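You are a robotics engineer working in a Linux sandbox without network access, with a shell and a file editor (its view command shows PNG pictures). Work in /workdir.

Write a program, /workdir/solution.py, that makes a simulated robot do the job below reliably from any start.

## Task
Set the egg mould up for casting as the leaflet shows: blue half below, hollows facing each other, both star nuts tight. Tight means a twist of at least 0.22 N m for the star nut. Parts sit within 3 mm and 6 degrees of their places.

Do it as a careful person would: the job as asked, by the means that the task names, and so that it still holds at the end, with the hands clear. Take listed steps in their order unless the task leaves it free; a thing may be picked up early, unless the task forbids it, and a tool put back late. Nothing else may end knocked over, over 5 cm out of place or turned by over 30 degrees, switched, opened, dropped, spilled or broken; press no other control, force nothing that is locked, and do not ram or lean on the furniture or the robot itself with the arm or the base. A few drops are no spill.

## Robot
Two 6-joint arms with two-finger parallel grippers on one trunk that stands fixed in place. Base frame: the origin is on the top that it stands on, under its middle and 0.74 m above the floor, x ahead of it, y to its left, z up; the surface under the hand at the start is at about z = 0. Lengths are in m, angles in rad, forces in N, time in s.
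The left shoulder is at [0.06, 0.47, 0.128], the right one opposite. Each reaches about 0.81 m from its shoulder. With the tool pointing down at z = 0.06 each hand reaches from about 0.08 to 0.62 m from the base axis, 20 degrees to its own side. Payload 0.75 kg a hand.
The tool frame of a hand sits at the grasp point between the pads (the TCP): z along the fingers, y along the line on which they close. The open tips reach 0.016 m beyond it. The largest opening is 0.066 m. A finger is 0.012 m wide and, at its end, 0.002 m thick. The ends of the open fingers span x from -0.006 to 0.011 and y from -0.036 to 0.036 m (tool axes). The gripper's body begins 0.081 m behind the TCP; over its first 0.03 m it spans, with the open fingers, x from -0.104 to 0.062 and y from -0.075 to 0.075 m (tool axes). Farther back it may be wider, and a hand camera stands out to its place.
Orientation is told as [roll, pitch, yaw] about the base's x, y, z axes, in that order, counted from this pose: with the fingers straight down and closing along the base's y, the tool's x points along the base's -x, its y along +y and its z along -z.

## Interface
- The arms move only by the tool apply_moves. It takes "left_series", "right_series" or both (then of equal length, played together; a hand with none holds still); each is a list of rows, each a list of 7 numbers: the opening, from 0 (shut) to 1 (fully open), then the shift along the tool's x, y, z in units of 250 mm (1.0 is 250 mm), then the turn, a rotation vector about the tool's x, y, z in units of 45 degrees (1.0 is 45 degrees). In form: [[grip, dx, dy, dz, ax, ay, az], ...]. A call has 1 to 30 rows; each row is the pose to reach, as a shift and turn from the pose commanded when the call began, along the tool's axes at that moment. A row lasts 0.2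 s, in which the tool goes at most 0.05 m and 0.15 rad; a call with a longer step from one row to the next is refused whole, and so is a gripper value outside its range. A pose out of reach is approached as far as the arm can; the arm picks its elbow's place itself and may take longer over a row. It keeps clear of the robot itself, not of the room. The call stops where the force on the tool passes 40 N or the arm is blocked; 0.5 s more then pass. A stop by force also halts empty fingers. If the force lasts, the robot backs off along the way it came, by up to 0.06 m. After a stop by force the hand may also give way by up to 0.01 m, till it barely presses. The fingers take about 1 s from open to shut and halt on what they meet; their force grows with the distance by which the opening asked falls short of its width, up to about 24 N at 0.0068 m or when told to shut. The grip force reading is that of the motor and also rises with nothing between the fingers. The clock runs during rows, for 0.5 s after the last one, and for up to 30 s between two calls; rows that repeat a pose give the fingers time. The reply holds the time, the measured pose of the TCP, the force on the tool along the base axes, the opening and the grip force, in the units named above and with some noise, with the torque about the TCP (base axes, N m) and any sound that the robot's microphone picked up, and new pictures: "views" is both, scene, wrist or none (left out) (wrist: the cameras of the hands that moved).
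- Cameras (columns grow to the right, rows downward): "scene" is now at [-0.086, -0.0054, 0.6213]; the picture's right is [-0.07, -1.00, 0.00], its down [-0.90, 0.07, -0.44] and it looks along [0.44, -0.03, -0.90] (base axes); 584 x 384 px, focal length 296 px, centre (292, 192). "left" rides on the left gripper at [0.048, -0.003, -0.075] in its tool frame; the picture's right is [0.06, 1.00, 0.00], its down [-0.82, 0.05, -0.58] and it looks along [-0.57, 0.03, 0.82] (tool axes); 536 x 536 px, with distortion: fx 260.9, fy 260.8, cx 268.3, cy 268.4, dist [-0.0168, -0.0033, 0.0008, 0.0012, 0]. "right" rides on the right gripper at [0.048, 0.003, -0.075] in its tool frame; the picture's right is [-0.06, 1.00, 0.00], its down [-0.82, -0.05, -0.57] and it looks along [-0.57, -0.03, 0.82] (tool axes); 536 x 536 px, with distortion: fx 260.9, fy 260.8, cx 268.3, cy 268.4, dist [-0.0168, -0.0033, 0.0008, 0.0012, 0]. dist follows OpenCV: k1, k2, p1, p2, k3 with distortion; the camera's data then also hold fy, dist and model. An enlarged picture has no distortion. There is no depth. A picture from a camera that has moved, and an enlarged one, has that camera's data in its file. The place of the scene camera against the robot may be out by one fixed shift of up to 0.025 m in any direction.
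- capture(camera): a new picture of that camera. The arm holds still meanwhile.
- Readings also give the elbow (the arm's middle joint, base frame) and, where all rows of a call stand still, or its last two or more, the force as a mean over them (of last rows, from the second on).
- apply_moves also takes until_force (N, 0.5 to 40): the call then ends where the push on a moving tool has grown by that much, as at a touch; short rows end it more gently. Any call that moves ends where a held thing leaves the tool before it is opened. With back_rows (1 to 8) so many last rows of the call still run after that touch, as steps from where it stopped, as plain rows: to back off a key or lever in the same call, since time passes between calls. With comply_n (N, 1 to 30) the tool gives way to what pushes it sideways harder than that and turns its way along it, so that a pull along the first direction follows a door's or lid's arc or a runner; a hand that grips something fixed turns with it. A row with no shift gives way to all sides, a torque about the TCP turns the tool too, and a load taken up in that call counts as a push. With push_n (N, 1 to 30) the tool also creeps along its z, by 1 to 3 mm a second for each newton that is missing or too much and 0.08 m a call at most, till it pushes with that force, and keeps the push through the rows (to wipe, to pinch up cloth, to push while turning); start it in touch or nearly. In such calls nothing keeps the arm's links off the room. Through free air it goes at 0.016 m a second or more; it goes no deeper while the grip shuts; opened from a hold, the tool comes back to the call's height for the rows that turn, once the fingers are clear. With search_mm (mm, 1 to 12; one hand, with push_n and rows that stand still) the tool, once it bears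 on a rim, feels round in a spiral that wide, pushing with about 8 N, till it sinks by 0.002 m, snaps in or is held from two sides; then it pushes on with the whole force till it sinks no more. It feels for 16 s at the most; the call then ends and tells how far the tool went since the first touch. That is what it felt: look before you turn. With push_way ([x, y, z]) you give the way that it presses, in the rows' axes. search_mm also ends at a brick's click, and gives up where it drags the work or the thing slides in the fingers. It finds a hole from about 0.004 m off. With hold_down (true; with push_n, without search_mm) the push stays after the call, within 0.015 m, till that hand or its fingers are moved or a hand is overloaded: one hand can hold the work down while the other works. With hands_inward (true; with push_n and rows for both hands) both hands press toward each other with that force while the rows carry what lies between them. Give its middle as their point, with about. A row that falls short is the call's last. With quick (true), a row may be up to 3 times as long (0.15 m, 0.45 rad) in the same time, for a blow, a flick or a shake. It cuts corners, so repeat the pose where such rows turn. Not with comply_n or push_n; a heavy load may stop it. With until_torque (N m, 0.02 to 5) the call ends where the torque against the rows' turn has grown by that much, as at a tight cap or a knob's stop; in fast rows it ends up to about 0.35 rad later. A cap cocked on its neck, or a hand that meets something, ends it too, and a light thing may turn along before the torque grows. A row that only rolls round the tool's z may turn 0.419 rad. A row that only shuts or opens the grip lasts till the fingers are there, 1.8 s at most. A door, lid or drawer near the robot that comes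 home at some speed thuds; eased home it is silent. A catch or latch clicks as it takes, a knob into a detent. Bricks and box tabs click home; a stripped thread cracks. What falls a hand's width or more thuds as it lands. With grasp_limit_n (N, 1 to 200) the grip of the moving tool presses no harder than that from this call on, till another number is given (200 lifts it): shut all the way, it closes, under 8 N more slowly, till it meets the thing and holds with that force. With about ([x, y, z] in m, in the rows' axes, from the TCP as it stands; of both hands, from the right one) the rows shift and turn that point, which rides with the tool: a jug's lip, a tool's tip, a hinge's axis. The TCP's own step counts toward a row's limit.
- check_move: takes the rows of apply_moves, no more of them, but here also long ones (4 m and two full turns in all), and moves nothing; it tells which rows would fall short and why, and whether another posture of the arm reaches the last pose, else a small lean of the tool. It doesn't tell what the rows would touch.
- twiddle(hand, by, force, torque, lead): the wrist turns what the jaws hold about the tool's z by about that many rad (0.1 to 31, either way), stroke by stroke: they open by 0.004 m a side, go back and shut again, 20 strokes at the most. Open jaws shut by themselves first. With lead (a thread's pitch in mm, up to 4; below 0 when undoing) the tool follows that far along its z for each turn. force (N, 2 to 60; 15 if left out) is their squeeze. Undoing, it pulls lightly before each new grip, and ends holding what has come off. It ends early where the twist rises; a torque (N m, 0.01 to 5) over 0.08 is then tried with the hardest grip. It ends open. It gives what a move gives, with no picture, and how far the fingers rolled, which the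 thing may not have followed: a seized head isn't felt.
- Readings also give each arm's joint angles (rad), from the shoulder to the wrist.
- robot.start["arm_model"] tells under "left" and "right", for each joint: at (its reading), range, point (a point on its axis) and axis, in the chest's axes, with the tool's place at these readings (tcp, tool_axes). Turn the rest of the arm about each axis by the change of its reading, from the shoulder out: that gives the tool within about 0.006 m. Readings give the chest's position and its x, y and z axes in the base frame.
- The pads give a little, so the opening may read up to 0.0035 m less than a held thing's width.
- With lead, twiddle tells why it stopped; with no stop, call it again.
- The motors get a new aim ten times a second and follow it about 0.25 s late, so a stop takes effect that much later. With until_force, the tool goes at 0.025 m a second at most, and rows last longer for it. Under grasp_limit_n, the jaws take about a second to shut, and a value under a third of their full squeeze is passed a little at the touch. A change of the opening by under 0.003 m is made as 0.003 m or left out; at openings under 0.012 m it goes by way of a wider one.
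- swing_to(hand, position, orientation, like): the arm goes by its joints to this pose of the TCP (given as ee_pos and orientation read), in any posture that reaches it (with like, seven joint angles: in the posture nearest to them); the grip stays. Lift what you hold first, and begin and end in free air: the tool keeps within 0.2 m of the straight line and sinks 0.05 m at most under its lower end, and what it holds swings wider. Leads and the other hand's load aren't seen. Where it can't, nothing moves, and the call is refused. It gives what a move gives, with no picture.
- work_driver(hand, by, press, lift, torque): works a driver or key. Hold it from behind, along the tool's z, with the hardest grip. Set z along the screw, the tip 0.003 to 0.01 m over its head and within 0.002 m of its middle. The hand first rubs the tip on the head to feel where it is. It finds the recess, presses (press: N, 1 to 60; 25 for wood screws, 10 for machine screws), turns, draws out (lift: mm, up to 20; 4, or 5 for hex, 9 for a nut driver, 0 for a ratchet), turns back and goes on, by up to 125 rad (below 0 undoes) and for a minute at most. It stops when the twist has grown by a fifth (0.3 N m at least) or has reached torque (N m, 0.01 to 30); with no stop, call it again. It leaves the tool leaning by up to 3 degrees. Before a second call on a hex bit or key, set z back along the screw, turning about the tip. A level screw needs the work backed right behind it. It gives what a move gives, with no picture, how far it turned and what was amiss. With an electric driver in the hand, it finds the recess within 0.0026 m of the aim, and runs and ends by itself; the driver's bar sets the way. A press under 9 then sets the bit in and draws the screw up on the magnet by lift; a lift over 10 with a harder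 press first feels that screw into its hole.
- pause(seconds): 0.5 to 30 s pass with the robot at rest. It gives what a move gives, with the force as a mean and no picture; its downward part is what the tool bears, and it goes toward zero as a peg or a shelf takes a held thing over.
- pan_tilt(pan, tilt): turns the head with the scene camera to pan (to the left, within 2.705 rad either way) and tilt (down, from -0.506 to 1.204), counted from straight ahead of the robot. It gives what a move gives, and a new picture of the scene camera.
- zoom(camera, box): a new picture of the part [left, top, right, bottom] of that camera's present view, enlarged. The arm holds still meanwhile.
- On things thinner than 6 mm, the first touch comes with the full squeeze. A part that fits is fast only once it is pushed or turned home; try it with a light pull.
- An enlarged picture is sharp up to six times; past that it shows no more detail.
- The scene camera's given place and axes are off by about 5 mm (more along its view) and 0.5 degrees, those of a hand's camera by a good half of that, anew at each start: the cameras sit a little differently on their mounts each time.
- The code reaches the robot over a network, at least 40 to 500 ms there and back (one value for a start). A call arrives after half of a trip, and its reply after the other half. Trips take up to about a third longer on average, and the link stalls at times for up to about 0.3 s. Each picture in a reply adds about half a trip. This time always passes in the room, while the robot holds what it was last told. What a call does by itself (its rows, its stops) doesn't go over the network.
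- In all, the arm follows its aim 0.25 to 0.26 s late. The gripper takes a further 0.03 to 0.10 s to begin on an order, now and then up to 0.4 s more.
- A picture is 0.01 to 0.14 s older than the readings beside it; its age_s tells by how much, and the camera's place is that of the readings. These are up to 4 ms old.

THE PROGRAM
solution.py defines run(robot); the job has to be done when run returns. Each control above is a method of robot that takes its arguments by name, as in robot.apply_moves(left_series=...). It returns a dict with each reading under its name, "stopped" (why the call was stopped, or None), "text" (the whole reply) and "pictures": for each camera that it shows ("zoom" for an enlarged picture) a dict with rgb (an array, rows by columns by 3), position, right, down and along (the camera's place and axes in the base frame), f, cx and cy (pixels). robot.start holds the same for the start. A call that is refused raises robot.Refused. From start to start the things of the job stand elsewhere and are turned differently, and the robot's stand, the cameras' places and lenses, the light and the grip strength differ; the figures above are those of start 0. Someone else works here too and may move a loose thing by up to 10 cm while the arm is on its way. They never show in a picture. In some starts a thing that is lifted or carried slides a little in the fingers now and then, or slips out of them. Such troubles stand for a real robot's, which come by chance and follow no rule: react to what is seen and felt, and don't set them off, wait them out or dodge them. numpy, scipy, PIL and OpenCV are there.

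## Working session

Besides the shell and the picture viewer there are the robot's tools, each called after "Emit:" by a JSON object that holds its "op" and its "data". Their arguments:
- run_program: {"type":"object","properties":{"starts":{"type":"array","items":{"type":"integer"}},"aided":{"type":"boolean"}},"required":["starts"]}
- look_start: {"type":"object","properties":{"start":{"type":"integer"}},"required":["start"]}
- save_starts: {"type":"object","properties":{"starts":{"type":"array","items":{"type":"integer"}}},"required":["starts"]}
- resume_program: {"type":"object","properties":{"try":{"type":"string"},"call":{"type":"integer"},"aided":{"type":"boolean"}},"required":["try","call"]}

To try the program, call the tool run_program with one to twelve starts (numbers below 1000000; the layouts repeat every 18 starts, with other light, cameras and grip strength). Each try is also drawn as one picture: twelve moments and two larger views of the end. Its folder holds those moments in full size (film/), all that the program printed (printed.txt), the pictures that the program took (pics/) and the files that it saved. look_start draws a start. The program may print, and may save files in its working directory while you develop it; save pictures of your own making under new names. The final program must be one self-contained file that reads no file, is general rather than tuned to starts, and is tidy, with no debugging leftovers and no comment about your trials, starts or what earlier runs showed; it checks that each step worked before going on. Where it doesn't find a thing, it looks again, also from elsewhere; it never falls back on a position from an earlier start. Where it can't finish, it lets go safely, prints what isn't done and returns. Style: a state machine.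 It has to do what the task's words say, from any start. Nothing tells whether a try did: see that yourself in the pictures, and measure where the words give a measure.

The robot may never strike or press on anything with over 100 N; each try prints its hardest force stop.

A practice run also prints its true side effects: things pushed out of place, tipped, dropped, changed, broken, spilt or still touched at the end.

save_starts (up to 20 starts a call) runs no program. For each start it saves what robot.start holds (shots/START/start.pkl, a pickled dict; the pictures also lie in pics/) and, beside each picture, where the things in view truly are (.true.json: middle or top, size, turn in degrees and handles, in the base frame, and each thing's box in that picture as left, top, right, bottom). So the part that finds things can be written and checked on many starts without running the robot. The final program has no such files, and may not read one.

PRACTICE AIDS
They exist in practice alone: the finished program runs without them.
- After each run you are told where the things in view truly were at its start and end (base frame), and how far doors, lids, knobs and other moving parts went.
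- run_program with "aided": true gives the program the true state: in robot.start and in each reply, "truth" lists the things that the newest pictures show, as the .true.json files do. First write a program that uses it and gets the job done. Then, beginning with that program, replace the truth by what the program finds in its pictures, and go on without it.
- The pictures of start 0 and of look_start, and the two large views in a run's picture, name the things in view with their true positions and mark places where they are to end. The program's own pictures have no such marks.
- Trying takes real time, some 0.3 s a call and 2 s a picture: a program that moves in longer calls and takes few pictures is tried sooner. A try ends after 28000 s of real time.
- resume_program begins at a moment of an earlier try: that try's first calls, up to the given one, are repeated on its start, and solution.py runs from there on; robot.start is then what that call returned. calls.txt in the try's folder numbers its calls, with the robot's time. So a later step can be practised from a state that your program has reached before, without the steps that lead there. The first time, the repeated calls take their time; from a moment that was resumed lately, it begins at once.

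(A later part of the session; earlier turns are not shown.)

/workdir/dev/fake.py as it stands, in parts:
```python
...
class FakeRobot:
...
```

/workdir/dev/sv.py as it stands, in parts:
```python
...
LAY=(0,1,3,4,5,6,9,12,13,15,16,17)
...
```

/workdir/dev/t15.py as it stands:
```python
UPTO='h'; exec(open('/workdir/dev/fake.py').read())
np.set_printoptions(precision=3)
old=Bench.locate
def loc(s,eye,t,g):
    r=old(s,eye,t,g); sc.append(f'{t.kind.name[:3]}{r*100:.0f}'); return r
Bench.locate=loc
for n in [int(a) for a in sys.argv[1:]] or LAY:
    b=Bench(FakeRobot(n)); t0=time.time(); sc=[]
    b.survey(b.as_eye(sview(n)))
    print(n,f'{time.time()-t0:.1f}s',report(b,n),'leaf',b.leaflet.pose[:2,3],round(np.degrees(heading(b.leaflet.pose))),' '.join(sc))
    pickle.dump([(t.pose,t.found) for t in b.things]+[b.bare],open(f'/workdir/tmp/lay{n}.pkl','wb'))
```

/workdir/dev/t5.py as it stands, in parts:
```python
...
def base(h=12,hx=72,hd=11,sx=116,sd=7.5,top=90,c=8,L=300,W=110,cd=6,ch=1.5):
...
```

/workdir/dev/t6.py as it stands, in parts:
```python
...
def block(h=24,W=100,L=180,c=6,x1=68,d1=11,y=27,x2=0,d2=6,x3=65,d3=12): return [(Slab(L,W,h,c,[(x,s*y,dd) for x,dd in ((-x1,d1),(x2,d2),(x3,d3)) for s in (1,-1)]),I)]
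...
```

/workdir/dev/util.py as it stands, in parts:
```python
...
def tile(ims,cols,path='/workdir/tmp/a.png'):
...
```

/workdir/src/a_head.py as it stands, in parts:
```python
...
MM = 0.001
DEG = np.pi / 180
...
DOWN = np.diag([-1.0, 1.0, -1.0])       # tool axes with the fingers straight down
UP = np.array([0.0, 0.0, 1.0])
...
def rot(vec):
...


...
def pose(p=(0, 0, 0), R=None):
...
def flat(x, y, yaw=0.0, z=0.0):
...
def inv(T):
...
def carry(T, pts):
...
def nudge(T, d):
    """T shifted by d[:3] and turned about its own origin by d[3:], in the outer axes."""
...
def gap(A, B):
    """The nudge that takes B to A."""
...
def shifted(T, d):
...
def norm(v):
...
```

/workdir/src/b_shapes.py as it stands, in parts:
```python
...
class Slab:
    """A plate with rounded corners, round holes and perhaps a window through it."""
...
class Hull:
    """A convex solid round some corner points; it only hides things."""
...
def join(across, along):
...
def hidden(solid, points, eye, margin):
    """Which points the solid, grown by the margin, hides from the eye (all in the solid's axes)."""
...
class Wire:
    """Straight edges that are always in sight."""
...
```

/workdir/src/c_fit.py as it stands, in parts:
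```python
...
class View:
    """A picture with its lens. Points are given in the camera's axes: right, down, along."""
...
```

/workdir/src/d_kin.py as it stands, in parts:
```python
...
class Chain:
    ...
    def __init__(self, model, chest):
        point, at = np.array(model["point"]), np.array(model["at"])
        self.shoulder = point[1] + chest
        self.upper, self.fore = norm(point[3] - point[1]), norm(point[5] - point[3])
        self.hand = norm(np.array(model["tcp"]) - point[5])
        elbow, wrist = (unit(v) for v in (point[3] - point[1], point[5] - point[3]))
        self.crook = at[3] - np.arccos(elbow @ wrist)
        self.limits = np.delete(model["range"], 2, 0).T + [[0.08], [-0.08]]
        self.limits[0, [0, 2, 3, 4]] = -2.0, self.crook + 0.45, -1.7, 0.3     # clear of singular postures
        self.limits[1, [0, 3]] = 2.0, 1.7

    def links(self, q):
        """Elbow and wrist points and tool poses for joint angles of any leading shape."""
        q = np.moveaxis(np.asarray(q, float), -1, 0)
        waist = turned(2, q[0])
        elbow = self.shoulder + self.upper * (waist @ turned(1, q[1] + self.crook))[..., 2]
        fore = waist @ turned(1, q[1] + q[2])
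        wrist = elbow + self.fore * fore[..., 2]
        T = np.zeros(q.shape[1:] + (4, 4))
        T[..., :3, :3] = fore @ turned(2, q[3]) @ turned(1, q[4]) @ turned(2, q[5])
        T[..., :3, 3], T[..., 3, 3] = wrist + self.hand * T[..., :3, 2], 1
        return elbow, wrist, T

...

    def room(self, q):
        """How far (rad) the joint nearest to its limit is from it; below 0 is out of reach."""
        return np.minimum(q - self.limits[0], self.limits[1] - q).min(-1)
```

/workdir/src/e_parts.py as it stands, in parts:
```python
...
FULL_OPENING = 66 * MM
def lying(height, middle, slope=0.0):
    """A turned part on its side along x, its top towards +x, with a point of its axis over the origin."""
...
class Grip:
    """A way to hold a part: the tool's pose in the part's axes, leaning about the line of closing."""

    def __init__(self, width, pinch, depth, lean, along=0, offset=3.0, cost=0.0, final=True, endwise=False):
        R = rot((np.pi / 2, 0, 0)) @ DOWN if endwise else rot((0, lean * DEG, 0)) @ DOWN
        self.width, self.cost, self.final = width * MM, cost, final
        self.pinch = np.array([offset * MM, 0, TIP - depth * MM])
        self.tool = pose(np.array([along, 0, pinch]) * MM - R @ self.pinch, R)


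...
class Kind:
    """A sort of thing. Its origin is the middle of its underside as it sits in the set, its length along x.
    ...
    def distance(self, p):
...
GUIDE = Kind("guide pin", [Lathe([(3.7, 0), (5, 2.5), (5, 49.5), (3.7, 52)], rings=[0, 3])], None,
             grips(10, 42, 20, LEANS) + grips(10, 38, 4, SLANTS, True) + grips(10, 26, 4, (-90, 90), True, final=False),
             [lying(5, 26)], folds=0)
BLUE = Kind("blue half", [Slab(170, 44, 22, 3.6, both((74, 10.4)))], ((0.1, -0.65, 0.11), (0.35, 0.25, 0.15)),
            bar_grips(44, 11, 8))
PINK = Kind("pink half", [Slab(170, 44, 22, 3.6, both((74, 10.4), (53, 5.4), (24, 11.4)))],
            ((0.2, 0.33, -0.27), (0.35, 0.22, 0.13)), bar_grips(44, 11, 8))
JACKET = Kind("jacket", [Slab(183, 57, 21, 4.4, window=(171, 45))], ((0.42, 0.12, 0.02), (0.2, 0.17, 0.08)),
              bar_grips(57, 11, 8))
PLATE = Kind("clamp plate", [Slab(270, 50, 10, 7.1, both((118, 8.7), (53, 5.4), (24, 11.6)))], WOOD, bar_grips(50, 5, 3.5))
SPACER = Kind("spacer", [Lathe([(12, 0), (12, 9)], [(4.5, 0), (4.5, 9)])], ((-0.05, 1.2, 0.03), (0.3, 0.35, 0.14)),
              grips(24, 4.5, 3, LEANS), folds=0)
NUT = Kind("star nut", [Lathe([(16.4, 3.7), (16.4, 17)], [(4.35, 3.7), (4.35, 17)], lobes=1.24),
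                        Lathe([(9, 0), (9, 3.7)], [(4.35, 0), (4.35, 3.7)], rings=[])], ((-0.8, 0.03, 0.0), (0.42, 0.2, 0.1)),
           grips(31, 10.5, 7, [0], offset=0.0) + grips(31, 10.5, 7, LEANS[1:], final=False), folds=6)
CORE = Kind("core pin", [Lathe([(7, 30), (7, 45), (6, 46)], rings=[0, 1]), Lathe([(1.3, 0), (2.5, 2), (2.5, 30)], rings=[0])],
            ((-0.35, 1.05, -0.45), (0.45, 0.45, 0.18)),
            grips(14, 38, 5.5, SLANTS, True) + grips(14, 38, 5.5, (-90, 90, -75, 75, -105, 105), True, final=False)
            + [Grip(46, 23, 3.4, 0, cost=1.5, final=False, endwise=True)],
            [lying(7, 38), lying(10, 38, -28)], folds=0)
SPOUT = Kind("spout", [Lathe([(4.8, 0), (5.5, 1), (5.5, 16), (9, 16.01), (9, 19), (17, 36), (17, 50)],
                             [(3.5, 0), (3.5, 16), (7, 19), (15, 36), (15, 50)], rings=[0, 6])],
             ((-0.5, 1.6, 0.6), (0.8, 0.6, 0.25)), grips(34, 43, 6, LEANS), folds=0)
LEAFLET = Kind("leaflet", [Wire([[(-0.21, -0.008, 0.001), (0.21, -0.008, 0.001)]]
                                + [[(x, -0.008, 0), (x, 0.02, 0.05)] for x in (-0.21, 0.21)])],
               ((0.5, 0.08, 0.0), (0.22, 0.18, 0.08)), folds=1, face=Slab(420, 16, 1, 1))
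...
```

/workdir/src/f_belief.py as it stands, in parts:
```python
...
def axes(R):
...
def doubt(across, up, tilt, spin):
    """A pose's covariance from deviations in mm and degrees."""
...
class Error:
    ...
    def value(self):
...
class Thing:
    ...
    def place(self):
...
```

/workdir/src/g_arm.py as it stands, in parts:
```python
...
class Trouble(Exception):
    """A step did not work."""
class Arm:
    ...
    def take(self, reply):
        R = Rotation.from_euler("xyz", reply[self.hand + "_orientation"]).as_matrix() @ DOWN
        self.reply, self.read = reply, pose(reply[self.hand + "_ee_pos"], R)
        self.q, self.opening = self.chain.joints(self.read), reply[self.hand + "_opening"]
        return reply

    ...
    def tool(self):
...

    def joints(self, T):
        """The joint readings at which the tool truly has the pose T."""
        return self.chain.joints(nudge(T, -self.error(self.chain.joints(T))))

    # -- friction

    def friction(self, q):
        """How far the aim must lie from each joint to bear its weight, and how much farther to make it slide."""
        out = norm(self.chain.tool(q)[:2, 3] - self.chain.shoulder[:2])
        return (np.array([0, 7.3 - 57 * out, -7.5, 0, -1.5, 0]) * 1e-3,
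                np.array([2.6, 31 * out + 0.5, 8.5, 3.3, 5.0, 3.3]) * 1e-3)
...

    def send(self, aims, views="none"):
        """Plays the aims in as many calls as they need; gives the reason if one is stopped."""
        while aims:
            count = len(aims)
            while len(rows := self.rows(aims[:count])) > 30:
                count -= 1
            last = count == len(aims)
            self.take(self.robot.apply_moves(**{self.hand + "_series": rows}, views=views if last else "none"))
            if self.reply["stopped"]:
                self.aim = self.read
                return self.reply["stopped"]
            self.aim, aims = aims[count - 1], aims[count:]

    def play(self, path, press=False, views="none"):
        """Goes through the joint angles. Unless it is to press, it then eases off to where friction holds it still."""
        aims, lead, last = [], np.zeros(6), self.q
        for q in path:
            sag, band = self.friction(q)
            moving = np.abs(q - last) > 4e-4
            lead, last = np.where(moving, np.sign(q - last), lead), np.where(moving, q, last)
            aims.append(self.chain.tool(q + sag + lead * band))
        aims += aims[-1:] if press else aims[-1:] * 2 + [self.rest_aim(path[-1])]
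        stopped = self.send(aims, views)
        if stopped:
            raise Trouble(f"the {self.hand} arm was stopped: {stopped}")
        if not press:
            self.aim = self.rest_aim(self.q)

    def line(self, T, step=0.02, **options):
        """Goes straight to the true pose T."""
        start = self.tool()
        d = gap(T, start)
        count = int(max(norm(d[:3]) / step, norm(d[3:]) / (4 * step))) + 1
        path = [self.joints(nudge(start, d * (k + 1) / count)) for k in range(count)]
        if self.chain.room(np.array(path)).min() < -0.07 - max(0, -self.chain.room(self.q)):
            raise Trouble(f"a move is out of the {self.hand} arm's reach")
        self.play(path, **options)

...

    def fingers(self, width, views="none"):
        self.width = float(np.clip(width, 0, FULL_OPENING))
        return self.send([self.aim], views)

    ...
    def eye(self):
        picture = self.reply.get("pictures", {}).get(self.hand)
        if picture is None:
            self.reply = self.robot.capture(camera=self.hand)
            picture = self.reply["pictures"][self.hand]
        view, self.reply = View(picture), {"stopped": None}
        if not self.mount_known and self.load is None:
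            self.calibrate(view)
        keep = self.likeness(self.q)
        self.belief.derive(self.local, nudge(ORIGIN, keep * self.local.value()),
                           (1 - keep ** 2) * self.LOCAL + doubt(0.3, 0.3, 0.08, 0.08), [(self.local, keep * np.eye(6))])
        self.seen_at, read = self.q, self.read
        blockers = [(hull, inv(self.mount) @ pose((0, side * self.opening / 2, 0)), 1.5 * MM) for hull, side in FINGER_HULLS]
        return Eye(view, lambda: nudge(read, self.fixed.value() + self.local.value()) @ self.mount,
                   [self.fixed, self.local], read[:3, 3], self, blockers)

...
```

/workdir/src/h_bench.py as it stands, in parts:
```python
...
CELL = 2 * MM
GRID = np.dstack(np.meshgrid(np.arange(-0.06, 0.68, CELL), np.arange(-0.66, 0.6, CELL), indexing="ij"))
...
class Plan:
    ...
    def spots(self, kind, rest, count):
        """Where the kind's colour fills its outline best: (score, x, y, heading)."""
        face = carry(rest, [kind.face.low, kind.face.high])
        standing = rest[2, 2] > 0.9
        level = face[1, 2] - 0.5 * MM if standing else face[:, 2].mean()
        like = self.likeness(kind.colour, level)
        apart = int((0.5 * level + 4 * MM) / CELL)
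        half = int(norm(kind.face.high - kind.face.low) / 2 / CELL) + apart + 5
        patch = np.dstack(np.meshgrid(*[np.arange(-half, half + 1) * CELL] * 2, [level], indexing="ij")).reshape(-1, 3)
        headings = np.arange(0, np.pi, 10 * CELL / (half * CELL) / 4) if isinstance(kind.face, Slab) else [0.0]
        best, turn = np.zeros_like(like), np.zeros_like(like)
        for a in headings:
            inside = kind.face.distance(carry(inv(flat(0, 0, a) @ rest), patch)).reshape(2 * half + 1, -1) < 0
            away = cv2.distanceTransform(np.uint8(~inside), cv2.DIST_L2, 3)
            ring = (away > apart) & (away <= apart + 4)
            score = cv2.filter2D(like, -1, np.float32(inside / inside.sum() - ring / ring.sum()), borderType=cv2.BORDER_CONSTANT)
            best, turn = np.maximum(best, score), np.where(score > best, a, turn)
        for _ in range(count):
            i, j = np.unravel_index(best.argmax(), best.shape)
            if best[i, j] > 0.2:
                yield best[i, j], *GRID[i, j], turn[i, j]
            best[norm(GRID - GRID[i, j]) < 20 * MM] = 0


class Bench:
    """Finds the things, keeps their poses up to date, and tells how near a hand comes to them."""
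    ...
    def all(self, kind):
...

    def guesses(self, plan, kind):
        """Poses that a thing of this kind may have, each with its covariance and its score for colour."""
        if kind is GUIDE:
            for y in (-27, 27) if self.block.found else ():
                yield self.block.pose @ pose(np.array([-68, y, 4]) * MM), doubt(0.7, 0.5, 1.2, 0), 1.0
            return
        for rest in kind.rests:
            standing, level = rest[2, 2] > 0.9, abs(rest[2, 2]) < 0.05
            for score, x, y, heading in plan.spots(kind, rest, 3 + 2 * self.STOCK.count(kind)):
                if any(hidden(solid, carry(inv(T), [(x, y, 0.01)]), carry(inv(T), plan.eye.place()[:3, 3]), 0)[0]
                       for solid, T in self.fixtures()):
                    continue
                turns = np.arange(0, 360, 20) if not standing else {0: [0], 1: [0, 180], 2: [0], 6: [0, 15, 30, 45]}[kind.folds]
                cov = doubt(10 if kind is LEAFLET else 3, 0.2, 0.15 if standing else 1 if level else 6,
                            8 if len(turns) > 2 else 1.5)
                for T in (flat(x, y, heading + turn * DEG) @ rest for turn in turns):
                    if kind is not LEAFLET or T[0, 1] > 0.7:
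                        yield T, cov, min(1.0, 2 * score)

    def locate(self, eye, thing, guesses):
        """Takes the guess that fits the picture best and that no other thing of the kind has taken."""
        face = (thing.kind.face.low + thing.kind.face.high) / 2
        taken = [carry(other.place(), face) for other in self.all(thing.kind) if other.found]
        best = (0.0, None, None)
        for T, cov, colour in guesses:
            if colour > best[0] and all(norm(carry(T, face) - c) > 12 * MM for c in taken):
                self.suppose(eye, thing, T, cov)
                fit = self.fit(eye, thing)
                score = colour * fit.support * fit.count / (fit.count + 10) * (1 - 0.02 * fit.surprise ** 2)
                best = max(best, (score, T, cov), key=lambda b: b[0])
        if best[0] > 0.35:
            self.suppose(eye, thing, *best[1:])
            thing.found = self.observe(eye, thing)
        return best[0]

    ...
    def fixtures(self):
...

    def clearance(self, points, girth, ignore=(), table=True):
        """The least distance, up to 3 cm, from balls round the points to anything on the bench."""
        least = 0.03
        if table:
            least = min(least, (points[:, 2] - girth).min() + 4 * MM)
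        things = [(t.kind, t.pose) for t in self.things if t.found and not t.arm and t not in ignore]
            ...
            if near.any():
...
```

```bash
cd /workdir && python3 - <<'E'
s=open('src/e_parts.py').read()
s=s.replace("[lying(7, 38), lying(10, 38, -28)]","[lying(7, 38), lying(33, 38, 60), lying(22, 38, 35)]")
old=s[s.index('LEAFLET = Kind'):]
new='''LEAFLET = Kind("leaflet", [Wire([[(-0.21, -0.019, 0.001), (0.21, -0.019, 0.001)]]
                                + [[(x, -0.019, 0), (x, 0.009, 0.05)] for x in (-0.21, 0.21)])],
               ((0.5, 0.08, 0.0), (0.22, 0.18, 0.08)), folds=1, face=Slab(420, 16, 1, 1))
LEAFLET_STAND = Hull([(x, y, z) for x in (-0.21, 0.21) for y, z in ((-0.019, 0), (0.127, 0.266), (0.27, 0))])
'''
s=s.replace(old,new)
open('src/e_parts.py','w').write(s)
s=open('src/h_bench.py').read()
s=s.replace('''            best[norm(GRID - GRID[i, j]) < 20 * MM] = 0
''','''            local = (GRID - GRID[i, j]) @ rot((0, 0, turn[i, j]))[:2, :2]
            best[(np.abs(local) < kind.face.high[:2] + 8 * MM).all(-1)] = 0
''')
old=s[s.index("    def guesses(self"):s.index("    def locate(self")]
new='''    def guesses(self, plan, kind):
        """Poses that a thing of this kind may have, each with its covariance and its score for colour."""
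        if kind is GUIDE:
            for y in (-27, 27) if self.block.found else ():
                yield self.block.pose @ pose(np.array([-68, y, 4]) * MM), doubt(0.7, 0.5, 1.2, 0), 1.0
            return
        for rest in kind.rests:
            standing, propped = rest[2, 2] > 0.99, 0.1 < rest[2, 2] < 0.99
            turns = {0: [0], 1: [0, 180], 2: [0], 6: [0, 15, 30, 45]}[kind.folds] if standing else range(0, 360, 20)
            cov = doubt(3, 2 if propped else 0.2, 7 if propped else 0.15 if standing else 1, 8 if len(turns) > 2 else 1.5)
            for score, x, y, heading in plan.spots(kind, rest, 3 + self.STOCK.count(kind)):
                if any(hidden(solid, carry(inv(T), [(x, y, 0.01)]), carry(inv(T), plan.eye.place()[:3, 3]), 0)[0]
                       for solid, T in self.fixtures()):
                    continue
                for T in (flat(x, y, heading + turn * DEG) @ rest for turn in turns):
                    room = self.clearance(carry(T, kind.points), 0, self.all(kind), table=False)
                    if room > -8 * MM and (room < 6 * MM or not propped) and (kind is not LEAFLET or T[0, 1] > 0.7):
                        yield T, cov, min(1.0, 2 * score)

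'''
s=s.replace(old,new)
s=s.replace('''        least = 0.03
''','''        least, girth = 0.03, np.broadcast_to(girth, len(points))
''')
open('src/h_bench.py','w').write(s)
E
(timeout 550 python3 dev/t15.py 0 1 3 4 5 6 > tmp/o1.txt 2>&1 &  timeout 550 python3 dev/t15.py 9 12 13 15 16 17 > tmp/o2.txt 2>&1; wait); cat tmp/o1.txt tmp/o2.txt
```

```text
0 19.9s scale 1.0044 rms 0.4 leaf [ 0.503 -0.034] -89 blu90 pin82 bas82 lea59 pin74 cla87 jac75 jac73 gui68 gui68 spo75 spo71 spa83 spa79 sta75 sta74 cor68 cor68
1 19.5s scale 1.0032 rms 0.7 leaf [ 0.544 -0.017] -90 blu86 pin93 bas81 lea67 pin82 cla80 jac75 jac74 gui67 gui66 spo79 spo56 spa83 spa81 sta81 sta72 cor64 cor59
3 18.1s scale 1.0039 rms 0.6 leaf [0.508 0.021] -87 blu85 pin91 bas83 lea58 pin78 cla87 jac77 jac75 gui67 gui63 spo82 spo72 spa82 spa80 sta81 sta76 cor66 cor59
4 20.2s scale 1.0053 rms 1.0 spout off 2.6mm 0 0; leaf [ 0.544 -0.012] -90 blu85 pin91 bas80 lea72 pin81 cla89 jac75 jac68 gui68 gui65 spo79 spo77 spa83 spa81 sta76 sta75 cor67 cor62
5 22.6s scale 1.0033 rms 1.0 leaf [ 0.539 -0.04 ] -90 blu88 pin89 bas80 lea71 pin83 cla86 jac73 jac71 gui69 gui67 spo63 spo59 spa83 spa81 sta83 sta82 cor64 cor59
6 22.7s scale 1.0023 rms 0.5 leaf [0.481 0.05 ] -87 blu89 pin91 bas86 lea69 pin87 cla91 jac81 jac75 gui72 gui71 spo77 spo75 spa85 spa81 sta77 sta71 cor66 cor63
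9 18.2s scale 1.0028 rms 0.6 leaf [ 0.476 -0.009] -85 blu87 pin92 bas80 lea68 pin79 cla90 jac81 jac80 gui71 gui65 spo81 spo66 spa82 spa79 sta81 sta75 cor71 cor66
12 26.6s scale 1.0037 rms 0.6 leaf [ 0.559 -0.128] -89 blu87 pin92 bas82 lea74 pin86 cla89 jac84 jac77 gui70 gui70 spo71 spo64 spa83 spa83 sta80 sta76 cor66 cor61
13 20.8s scale 1.0036 rms 0.8 leaf [0.491 0.   ] -87 blu72 pin91 bas83 lea69 pin84 cla88 jac77 jac77 gui72 gui70 spo77 spo72 spa83 spa81 sta81 sta76 cor67 cor53
15 26.8s scale 1.0043 rms 0.7 leaf [ 0.549 -0.109] -92 blu89 pin93 bas82 lea66 pin83 cla89 jac76 jac75 gui65 gui65 spo82 spo66 spa82 spa82 sta78 sta70 cor67 cor66
16 31.5s scale 1.0032 rms 0.5 leaf [ 0.539 -0.116] -91 blu86 pin92 bas83 lea68 pin84 cla91 jac74 jac74 gui69 gui63 spo81 spo80 spa85 spa82 sta80 sta72 cor70 cor66
17 15.0s scale 1.0035 rms 0.8 leaf [ 0.538 -0.019] -93 blu86 pin91 bas83 lea73 pin85 cla89 jac72 jac70 gui72 gui71 spo75 spo61 spa81 spa80 sta75 sta76 cor66 cor63
```

```bash
cd /workdir && cat dev/e7.py | head -50; head -c 1500 runs/008_start6/printed.txt; echo; head -c 1200 runs/009_start12/printed.txt; echo; grep -n "check" runs/00[2-6]*/printed.txt | head -5 | cut -c1-400
```

```text
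import re
def run(robot):
    def swing(T,h='right'):
        return robot.swing_to(hand=h,position=[float(x) for x in T[:3,3]],orientation=[float(x) for x in Rotation.from_matrix(T[:3,:3]@DOWN).as_euler('xyz')])
    A=pose((0.1,-0.25,0.15),rot((0,0,1.3))@DOWN); swing(A)
    def check(Ts,g):
        rows=[[g,*map(float,t[:3,3]/.25),*map(float,rotvec(t[:3,:3])/(np.pi/4))] for t in (inv(A)@T for T in Ts)]
        return robot.check_move(right_series=rows)['text']
    c=np.array([0.06,-0.47])
    for a in (85,64):
        d=np.array([np.cos(a*DEG),np.sin(a*DEG)])
        for spin,tilt,z,g in ((0,0,.018,.85),(0,15,.018,.85),(0,30,.018,.85),(0,45,.016,.85),(0,15,.05,.85),(0,15,.018,.3),(-90,15,.018,.35),(-90,30,.018,.35),(-45,20,.018,.35),(-45,0,.018,.35)):
            R=rot((0,0,a*DEG))@rot((0,tilt*DEG,0))@rot((0,0,spin*DEG))@DOWN
            rs=np.arange(0.19,0.085,-0.005)
            t=check([pose((*(c+d*x),z),R) for x in rs],g)
            m=re.search(r'\(row (\d+): (.*?); short by ([\d.]+)',t)
            print(a,spin,tilt,z,g,(round(rs[int(m[1])-1]+float(m[3]),3),m[2][:40]) if m else t[:80])
{'stopped': None, 'right hand would fall short': "row 14, 15, 16 (row 14: the arm would meet the robot's body; short by 0.013 m and 0.0 rad; no clear posture reaches the last pose from here)", 'truth': [{'name': 'lower mould half', 'centre': [0.101, 0.213, 0.011], 'size': [0.17, 0.044, 0.022], 'yaw': 18.0, 'tilt': 0, 'foot_top_z': [0.0, 0.022]}, {'name': 'upper mould half', 'centre': [0.257, 0.272, 0.011], 'size': [0.17, 0.044, 0.022], 'yaw': -80.0, 'tilt': 0, 'foot_top_z': [0.0, 0.022]}, {'name': 'clamp plate', 'centre': [0.383, 0.0, 0.005], 'size': [0.27, 0.05, 0.01], 'yaw': -87.0, 'tilt': 0, 'foot_top_z': [0.0, 0.01]}, {'name': 'guide pin', 'centre': [0.231, -0.234, 0.03], 'size':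 [0.01, 0.01, 0.052], 'yaw': -90.0, 'tilt': 0, 'foot_top_z': [0.004, 0.056]}, {'name': 'mould jacket', 'centre': [0.381, 0.286, 0.011], 'size': [0.183, 0.057, 0.021], 'yaw': 104.0, 'tilt': 0, 'foot_top_z': [0.0, 0.021]}, {'name': 'spacer', 'centre': [0.147, -0.195, 0.005], 'size': [0.024, 0.024, 0.009], 'yaw': -126.0, 'tilt': 0, 'foot_top_z': [0.0, 0.009]}, {'name': 'core pin', 'centre': [0.435, -0.232, 0.007], 'size': [0.014, 0.014, 0.046], 'yaw': 142.0, 'tilt': 90, 'foot_top_z': [0.0, 0.014]}, {'name': 'pouring spout', 'centre': [0.099, -0.336, 0.025], 'size': [0.034, 0.034, 0.05], 'yaw': 120.0, 'tilt': 0, 'foot_top_z': [0.0, 0.05]}, {'name': 'guide pin', 'centre': [0.285, -0.234, 0.03], 'size': [0.01, 0.01, 0.052], 'yaw': -90.0, 'tilt': 0, 'foot_top_z': [0.004, 0.056]}, {'name': 'mould jacket',
85 0 0 0.018 0.85 (np.float64(0.158), "the arm would meet the robot's body")
85 0 15 0.018 0.85 (np.float64(0.121), "the arm would meet the robot's body")
85 0 30 0.018 0.85 (np.float64(0.115), "the arm would meet the robot's body")
85 0 45 0.016 0.85 (np.float64(0.11), "the arm would meet the robot's body")
85 0 15 0.05 0.85 (np.float64(0.122), "the arm would meet the robot's body")
85 0 15 0.018 0.3 (np.float64(0.121), "the arm would meet the robot's body")
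85 -90 15 0.018 0.35 (np.float64(0.156), "the arm would meet the robot's body")
85 -90 30 0.018 0.35 (np.float64(0.145), "the arm would meet the robot's body")
85 -45 20 0.018 0.35 (np.float64(0.141), "the arm would meet the robot's body")
85 -45 0 0.018 0.35 (np.float64(0.162), "the arm would meet the robot's body")
64 0 0 0.018 0.85 (np.float64(0.143), "the arm would meet the robot's body")
64 0 15 0.018 0.85 (np.float64(0.124), "the arm would meet the robot's body")
64 0 30 0.018 0.85 (np.float64(0.118), "the arm would meet the robot's body")
64 0 45 0.016 0.85 (np.float64(0.113), "the arm would meet the robot's body")
64 0 15 0.05 0.85 (np.float64(0.125), "the arm would meet the robot's body")
64 0 15 0.018 0.3 (np.float64
```

```bash
cd /workdir && python3 - <<'E'
s=open('src/d_kin.py').read()
old=s[s.index("        self.limits = np.delete"):s.index("    def links(self, q):")]
new='''        self.limits = np.delete(model["range"], 2, 0).T
        self.limits[0, [0, 2, 3, 4]] = -2.1, self.crook + 0.15, -1.9, 0.15     # clear of singular postures
        self.limits[1, [0, 3]] = 2.1, 1.9

'''
s=s.replace(old,new)
old=s[s.index("    def room(self, q):"):]
new='''    def room(self, q):
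        """How far (rad) the joints are from their limits, the stretching elbow counted less; below 0 is out of reach."""
        return np.minimum((q - self.limits[0]) * (1, 1, 0.35, 1, 0.6, 1), self.limits[1] - q).min(-1)
'''
s=s.replace(old,new)
open('src/d_kin.py','w').write(s)

s=open('src/g_arm.py').read()
s=s.replace('''        if self.chain.room(np.array(path)).min() < -0.07 - max(0, -self.chain.room(self.q)):''','''        if self.chain.room(np.array(path)).min() < min(0, self.chain.room(self.q) - 0.01):''')
s=s.replace('''    def joints(self, T):
        """The joint readings at which the tool truly has the pose T."""
        return self.chain.joints(nudge(T, -self.error(self.chain.joints(T))))
''','''    def joints(self, T):
        """The joint readings at which the tool truly has the pose T."""
        return self.chain.joints(nudge(T, -self.error(self.chain.joints(T))))

    def room(self, tools):
        error, read = self.fixed.value(), tools.copy()
        read[..., :3, :3] = rot(-error[3:]) @ tools[..., :3, :3]
        read[..., :3, 3] -= error[:3]
        return self.chain.room(self.chain.joints(read))
''')
s=s.replace('''        self.reply, self.read = reply, pose(reply[self.hand + "_ee_pos"], R)
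''','''        self.read, self.picture = pose(reply[self.hand + "_ee_pos"], R), reply.get("pictures", {}).get(self.hand)
''')
s=s.replace('''            self.take(self.robot.apply_moves(**{self.hand + "_series": rows}, views=views if last else "none"))
            if self.reply["stopped"]:
                self.aim = self.read
                return self.reply["stopped"]
''','''            reply = self.take(self.robot.apply_moves(**{self.hand + "_series": rows}, views=views if last else "none"))
            if reply["stopped"]:
                self.aim = self.read
                return reply["stopped"]
''')
s=s.replace('''        picture = self.reply.get("pictures", {}).get(self.hand)
        if picture is None:
            self.reply = self.robot.capture(camera=self.hand)
            picture = self.reply["pictures"][self.hand]
        view, self.reply = View(picture), {"stopped": None}
''','''        view = View(self.robot.capture(camera=self.hand)["pictures"][self.hand])
''')
s=s.replace('''        self.read, self.picture = pose(reply[self.hand + "_ee_pos"], R), reply.get("pictures", {}).get(self.hand)
''','''        self.read = pose(reply[self.hand + "_ee_pos"], R)
''')
s=s.replace('''def send(self, aims, views="none"):''','''def send(self, aims):''').replace('''            last = count == len(aims)
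''','').replace(''', views=views if last else "none"))''','))').replace('''press=False, views="none"):''','press=False):').replace("self.send(aims, views)","self.send(aims)")
s=s.replace('''    def fingers(self, width, views="none"):''','''    def fingers(self, width):''').replace("self.send([self.aim], views)","self.send([self.aim])")
open('src/g_arm.py','w').write(s)

s=open('src/e_parts.py').read()
s=s.replace('''final=True, endwise=False):
        R = rot((np.pi / 2, 0, 0)) @ DOWN if endwise else rot((0, lean * DEG, 0)) @ DOWN
''','''final=True, roll=0):
        R = rot((roll * DEG, 0, 0)) @ rot((0, lean * DEG, 0)) @ DOWN
''').replace("[Grip(46, 23, 3.4, 0, cost=1.5, final=False, endwise=True)]","[Grip(46, 23, 3.4, 0, cost=1.5, final=False, roll=roll) for roll in (-90, 90)]")
open('src/e_parts.py','w').write(s)

s=open('src/h_bench.py').read()
old=s[s.index("    def clearance(self"):]
new='''    def clearances(self, points, girth=0.0, ignore=()):
        """The distances, up to 3 cm, from balls round the points to each thing and fixture."""
        girth, found = np.broadcast_to(girth, len(points)), [0.03]
        things = [(t.kind, t.pose) for t in self.things if t.found and not t.arm and t not in ignore]
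        for solid, T in self.fixtures() + things:
            p = carry(inv(T), points)
            near = (np.maximum(solid.low - p, p - solid.high).max(1) - girth) < 0.03
            if near.any():
                found.append((solid.distance(p[near]) - girth[near]).min())
        return np.array(found)
'''
s=s.replace(old,new)
s=s.replace("room = self.clearance(carry(T, kind.points), 0, self.all(kind), table=False)","room = self.clearances(carry(T, kind.points), ignore=self.all(kind)).min()")
open('src/h_bench.py','w').write(s)
E
cat > src/i_plan.py <<'E'


# ---------------------------------------------------------------- choosing grips and ways

def lattice(low, high):
    sides = [np.linspace(a, b, int(np.ceil((b - a) / 15)) + 1) for a, b in zip(low, high)]
    return np.stack(np.meshgrid(*sides), -1).reshape(-1, 3) * MM


PALM = np.vstack([lattice((-15, -72, -102), (15, 72, -84)), lattice((43, -15, -92), (59, 15, -78)),
                  lattice((-101, -22, -152), (-58, 22, -111)), lattice((-30, -32, -197), (30, 32, -108))])
FINGER = np.array([(x, y, z) for z in range(16, -81, -8)
                   for x in np.linspace(np.interp(z, (-45, 16), (-23, -1)), np.interp(z, (-52, -24, 16), (29, 17, 9)), 4)
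                   for y in (np.interp(z, (-38, 16), (5, 0)), np.interp(z, (-38, 16), (27, 2)))]) * MM
RISE = 45 * MM          # a hand comes down on a thing, and lifts it, by this much


def hand_shape(width):
    """Balls that fill the hand at an opening: their middles in the tool's axes, and their radii."""
    finger = FINGER + (0, width / 2, 0)
    girth = np.interp(FINGER[:, 2], (-0.04, 0.008), (4 * MM, 0))
    return np.vstack([finger, finger * (1, -1, 1), PALM]), np.r_[girth, girth, np.full(len(PALM), 9 * MM)]


def levelled(kind, T):
    """A round thing's pose, spun about its axis so that its y lies level."""
    if kind.folds or abs(T[2, 2]) > 0.99:
        return T
    return T @ flat(0, 0, np.arctan2(-T[2, 1], -T[2, 0]))


class Stance:
    """An arm's tool at a thing: the thing's turn about its own axis, the opening to come with, and the cost."""

    def __init__(self, arm=None, grip=None, turn=None, tool=None, width=0.0, cost=np.inf):
        self.arm, self.grip, self.turn, self.tool, self.width, self.cost = arm, grip, turn, tool, width, cost


class Site:
    """A pose at which a thing is taken up or put down. Knows the best stance there for each arm and grip."""

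    def __init__(self, planner, thing, T, rise=RISE):
        self.planner, self.thing, self.pose, self.rise, self.known = planner, thing, T, rise, {}

    def stance(self, arm, grip):
        if (arm, grip) not in self.known:
            self.known[arm, grip] = self.best(arm, grip, grip.tool)
        return self.known[arm, grip]

    def best(self, arm, grip, hold):
        """hold: the tool's pose in the thing's axes."""
        turns = self.thing.kind.turns
        tools = self.pose @ turns @ hold
        room = np.minimum(arm.room(tools), arm.room(pose(UP * self.rise) @ tools))
        lean = np.arccos(np.clip(-tools[:, 2, 2], -1, 1))
        costs = (lean / 0.75) ** 2 + 1.5 * np.clip(1 - room / 0.35, 0, 1) ** 2 + 10 * tools[:, 2, 1] ** 2
        costs[(room < 0.06) | (lean > 62 * DEG) | (np.abs(tools[:, 2, 1]) > 0.2)] = np.inf
        for other, T in self.planner.shunned:
            costs += 3 * (other is arm) * (norm(tools[:, :3] @ (0, 0.1, -0.1, 1) - T[:3] @ (0, 0.1, -0.1, 1)) < 0.025)
        best = Stance()
        for k in np.argsort(costs):
            for spare, extra in ((14 * MM, 0.0), (7 * MM, 0.5)):
                if costs[k] + extra < best.cost:
                    width = min(grip.width + spare, FULL_OPENING)
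                    cost = costs[k] + extra + self.crowding(tools[k], width)
                    best = min(best, Stance(arm, grip, turns[k], tools[k], width, cost), key=lambda s: s.cost)
        return best

    def crowding(self, tool, width):
        points, girth = hand_shape(width)
        points = carry(tool, points)
        if (points[:, 2] - girth).min() < -0.5 * MM:
            return np.inf
        swept = np.vstack([points + UP * h for h in (0, 0.4 * self.rise, self.rise)])
        room = self.planner.bench.clearances(swept, np.tile(girth, 3), [self.thing])
        return np.inf if room.min() < 0 else np.square(np.clip(1 - room / (8 * MM), 0, 1)).sum()


class Planner:
    """Finds how a thing gets to its seat: in one go, or by way of a spot on the table where it is taken anew."""

    def __init__(self, bench):
        self.bench, self.shunned = bench, []

    def leg(self, start, end, final):
        """The cheapest way from one site to another: its cost and the stance to take the thing with."""
        best = (np.inf, None)
        for arm in self.bench.arms:
            for grip in start.thing.kind.grips:
                if (grip.final or not final) and grip.cost + start.stance(arm, grip).cost < best[0]:
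                    cost = grip.cost + start.stance(arm, grip).cost + end.stance(arm, grip).cost
                    best = min(best, (cost, start.stance(arm, grip)), key=lambda b: b[0])
        return best

    def spots(self, thing, count=24):
        """Free spots on the table for the thing, the roomiest and the nearest to both arms first."""
        kind, found = thing.kind, []
        rest = kind.rests[0]
        headings = [0] if len(kind.turns) > 2 and rest[2, 2] > 0.99 else range(0, 360 // max(1, kind.folds), 30)
        free = np.ones(GRID.shape[:2], np.uint8)
        for other in self.bench.things:
            if other.found and not other.arm and other is not thing:
                corners = (carry(other.pose, other.kind.points)[:, 1::-1] - GRID[0, 0, ::-1]) / CELL
                cv2.fillConvexPoly(free, cv2.convexHull(corners.astype(np.int32)), 0)
        room = cv2.distanceTransform(free & self.bench.bare, cv2.DIST_L2, 3) * CELL
        for x in np.arange(0.08, 0.46, 0.02):
            for y in np.arange(-0.36, 0.37, 0.02):
                for heading in headings:
                    T = flat(x, y, heading * DEG) @ rest
                    cells = np.round((carry(T, kind.points[::3])[:, :2] - GRID[0, 0]) / CELL).astype(int)
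                    least = room[tuple(cells.clip(0, np.array(room.shape) - 1).T)].min()
                    if least > 15 * MM:
                        found.append((np.hypot(x - 0.17, y) - 6 * min(least, 0.04), T))
        chosen = []
        for _, T in sorted(found, key=lambda f: f[0]):
            if len(chosen) < count and all(norm(gap(T, other) * (1, 1, 1, 0, 0, 0.1)) > 0.05 for other in chosen):
                chosen.append(T)
        return [Site(self, thing, T) for T in chosen]

    def route(self, start, seat):
        """The cost, the stance to take the thing with and the site to bring it to."""
        best = (*self.leg(start, seat, True), seat)
        if best[0] > 3.5:
            for spot in self.spots(start.thing):
                cost, stance = self.leg(start, spot, False)
                if cost + 3 < best[0]:
                    best = min(best, (cost + 3 + self.leg(spot, seat, True)[0], stance, spot), key=lambda b: b[0])
        return best

    def way(self, arm, goal):
        """Joint angles from where the arm is to the goal, lifted no more than keeps the hand and its load clear."""
        points, girth = hand_shape(max(arm.width, arm.opening))
        if arm.load:
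            load = carry(arm.load.pose, arm.load.kind.points[::2])
            points, girth = np.vstack([points, load]), np.r_[girth, np.zeros(len(load))]

        def room(q):
            p = carry(nudge(arm.chain.tool(q), arm.fixed.value()), points)
            return min(self.bench.clearances(p, girth).min(), (p[:, 2] - girth).min())

        ends = [(arm.chain.tool(q)[:3, 3], room(q)) for q in (arm.q, goal)]
        best = (-np.inf, None)
        for lift in (0, 0.08, 0.16, 0.25, 0.35, 0.5):
            up = np.array([0, -lift, 0, 0, 0, 0])
            knots = [arm.q, arm.q + up, goal + up, goal] if lift else [arm.q, goal]
            path = [q for a, b in zip(knots[:-1], knots[1:]) for q in arm.chain.between(a, b)]
            spare = min(room(q) - min(20 * MM, *(r - 2 * MM + 0.2 * norm(arm.chain.tool(q)[:3, 3] - p) for p, r in ends))
                        for q in path)
            best = max(best, (spare, path), key=lambda b: b[0])
            if spare >= 0:
                break
        if best[0] < -12 * MM:
            raise Trouble(f"the {arm.hand} arm has no free way")
        return best[1]
E
cat >> src/d_kin.py <<'E'

    def between(self, a, b):
        """Joint angles from a to b, a row's length apart."""
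        T = self.tool(np.linspace(a, b, 9))
        steps = np.array([gap(A, B) for A, B in zip(T[1:], T[:-1])])
        return list(np.linspace(a, b, int(8 * max(norm(steps[:, :3]).max() / 0.042, norm(steps[:, 3:]).max() / 0.13)) + 2)[1:])
E
cat > dev/t20.py <<'E'
UPTO='i'; exec(open('/workdir/dev/fake.py').read())
import itertools
np.set_printoptions(precision=3)
SE=[(GUIDE,(-74,74),10,18),(BLUE,(0,),18,62),(PINK,(0,),40,62),(JACKET,(0,),18,62),(JACKET,(0,),39,62),(PLATE,(0,),62,97),(SPACER,(-118,118),72,97),(NUT,(-118,118),91,97),(CORE,(-53,53),42,72),(SPOUT,(-24,24),56,72)]
for n in [int(a) for a in sys.argv[1:]] or LAY:
    b=Bench(FakeRobot(n)); d=pickle.load(open(f'/workdir/tmp/lay{n}.pkl','rb')); b.bare=d[-1]
    for t,(p,f) in zip(b.things,d): t.pose,t.found=p,f
    P=Planner(b); out=[]; t0=time.time()
    park={a:a.chain.joints(pose((0.26,0.48*s,0.3),DOWN)) for a,s in zip(b.arms,(1,-1))}
    for a in b.arms: a.q=park[a]
    for kind,xs,z,entry in SE:
        xs=list(xs)
        while xs:
            opts=[]
            for t in b.all(kind):
                if t.seat: continue
                st=Site(P,t,levelled(kind,t.pose))
                for x in xs:
                    seat=Site(P,t,b.base.pose@pose((x*MM,0,z*MM)),(entry-z+20)*MM)
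                    opts.append((*P.route(st,seat),seat,st,x))
            c,s,site,seat,st,x=min(opts,key=lambda o:o[0])
            if not np.isfinite(c): out.append(f'{kind.name} FAIL'); break
            t=st.thing; a=s.arm; e=site.stance(a,s.grip)
            for o in b.arms:
                if o is not a: o.q=park[o]
            try:
                a.width=a.opening=s.width; g=a.joints(shifted(s.tool,UP*RISE)); p1=P.way(a,g); a.q=g
                t.arm,a.load,t.pose=a,t,inv(s.grip.tool); g=a.joints(shifted(e.tool,UP*site.rise)); p2=P.way(a,g); a.q=g
            except Trouble as x_: out.append(str(x_)); p1=p2=[]
            t.arm=a.load=None; t.pose=site.pose
            out.append(f"{kind.name[:3]}{a.hand[0].upper()}{'' if site is seat else '>'}{c:.1f}/{np.degrees(np.arccos(-s.tool[2,2])):.0f}/{np.degrees(np.arccos(-e.tool[2,2])):.0f}")
            if site is seat: t.seat=True; xs.remove(x)
            if len(out)>30: break
    print(n,f'{time.time()-t0:.0f}s',' '.join(out),flush=True)
E
(timeout 550 python3 dev/t20.py 0 1 3 4 5 6 > tmp/o1.txt 2>&1 &  timeout 550 python3 dev/t20.py 9 12 13 15 16 17 > tmp/o2.txt 2>&1; wait); cat tmp/o1.txt tmp/o2.txt
```

```text
0 16s guiR0.0/0/0 guiR0.5/19/20 bluL0.5/10/10 pinL0.2/10/10 jacR0.5/10/10 jacL0.3/10/10 claR0.6/10/10 spaR0.7/0/0 spaL0.7/0/0 staR0.0/0/0 staL0.0/0/0 corR2.6/46/45 corR>5.5/0/0 corL2.5/45/45 spoR0.1/0/0 spoR0.3/10/10
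1 14s guiR0.0/1/0 guiR0.5/9/10 bluL0.6/10/10 pinL0.2/10/10 jacR0.5/10/10 jacL0.3/10/10 claR1.8/10/10 spaR0.7/0/0 spaL0.7/0/0 staR0.0/0/0 staR>3.1/10/10 staL0.0/0/0 corR2.6/45/45 corR>5.6/0/0 corL2.6/45/45 spoR0.1/0/0 spoL0.2/10/10
3 21s guiR0.0/0/0 guiR0.5/19/20 bluL0.5/10/10 pinL0.2/10/10 jacR0.5/10/10 jacL0.3/10/10 claL0.6/10/10 spaR0.7/0/0 spaR1.7/30/30 staR0.0/0/0 staL0.0/0/0 corR>5.5/0/0 corR2.5/45/45 corR>5.5/0/0 corL2.5/45/45 spoR0.1/0/0 spoR0.3/10/10
4 17s guiR0.0/0/0 guiR0.5/20/20 bluL0.5/10/10 pinL0.2/10/10 jacR0.5/10/10 jacL0.3/10/10 claR0.3/10/10 spaR0.7/0/0 spaL1.1/20/20 staL0.0/0/0 staR0.0/0/0 corR3.8/35/55 corR>7.1/0/0 corL2.5/45/45 spoR0.1/0/0 spoR0.3/10/10
5 21s guiR0.0/1/0 guiR0.5/19/20 bluL0.5/10/10 pinL0.2/10/10 jacR0.5/10/10 jacL0.3/10/10 claR0.9/20/20 spaL0.7/0/0 spaR0.7/0/0 staL0.0/0/0 staR0.9/0/0 corR>5.5/0/0 corR2.5/45/45 corR>7.2/15/0 corR2.5/45/45 spoR0.1/0/0 spoR0.3/10/10
6 21s guiR0.0/0/0 guiR0.2/9/10 bluL0.5/10/10 pinL0.1/10/10 jacR0.4/0/0 jacL0.2/10/10 claR0.3/10/10 spaR0.7/0/0 spaL1.0/10/10 staL0.0/0/0 staR0.0/0/0 corR>5.5/0/0 corR2.5/45/45 corR>5.5/0/0 corR2.5/45/45 spoR0.0/0/0 spoR0.4/20/20
9 10s guiR0.0/0/0 guiR0.3/9/10 bluL0.5/10/10 pinL0.1/10/10 jacR0.4/0/0 jacL0.2/10/10 claR0.4/10/10 spaR0.7/0/0 spaR1.5/20/20 staR0.0/0/0 staL0.0/0/0 corR1.0/7/35 corR3.3/35/55 spoR0.0/0/0 spoR0.2/10/10
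12 21s guiR0.0/0/0 guiR0.0/1/0 bluR1.1/20/20 pinL1.2/30/30 jacR0.4/0/0 jacL1.4/20/20 claR0.1/0/0 spaR0.7/0/0 spaL0.8/10/10 staR0.1/0/0 staL>3.9/20/20 staL0.4/0/0 corR>5.5/0/0 corR2.5/45/45 corR>7.2/15/0 corR2.5/45/45 spoR0.0/0/0 spoR0.0/0/0
13 17s guiR0.0/0/0 guiR0.3/10/10 bluL0.5/10/10 pinL0.1/10/10 jacR0.4/0/0 jacL0.2/10/10 claL0.3/10/10 spaR0.7/0/0 spaL0.7/0/0 staR0.0/0/0 staL0.0/0/0 corR2.5/45/45 corR>5.9/15/15 corL2.5/45/45 spoR0.0/0/0 spoR0.2/10/10
15 15s guiR0.0/0/0 guiR0.0/1/0 bluL1.5/20/20 pinL1.1/20/20 jacR0.4/0/0 jacL1.2/20/20 claR0.4/10/10 spaR0.7/0/0 spaR0.9/10/10 staR0.0/0/0 staR>3.4/10/10 staL0.3/0/0 corR2.5/45/45 corR>5.6/0/0 corR2.5/45/45 spoR0.0/0/0 spoR0.1/0/0
16 12s guiR0.0/0/0 guiR0.0/1/0 bluR1.1/0/0 pinL1.2/30/30 jacR0.4/0/0 jacL1.3/30/30 claR0.2/0/0 spaR0.7/0/0 spaL0.8/10/10 staR0.0/0/0 staR0.4/0/0 corR2.6/45/45 corR>7.5/30/0 corR2.5/45/45 spoR0.0/0/0 spoR0.0/0/0
17 12s guiR0.0/0/0 guiR0.5/19/20 bluL0.5/10/10 pinL0.2/10/10 jacR0.5/10/10 jacL0.3/10/10 claL0.4/10/10 spaR0.7/0/0 spaR1.7/30/30 staR0.0/0/0 staL0.0/0/0 corR2.6/45/45 corR>5.7/0/0 corR2.5/45/45 spoR0.1/0/0 spoR0.3/10/10
```

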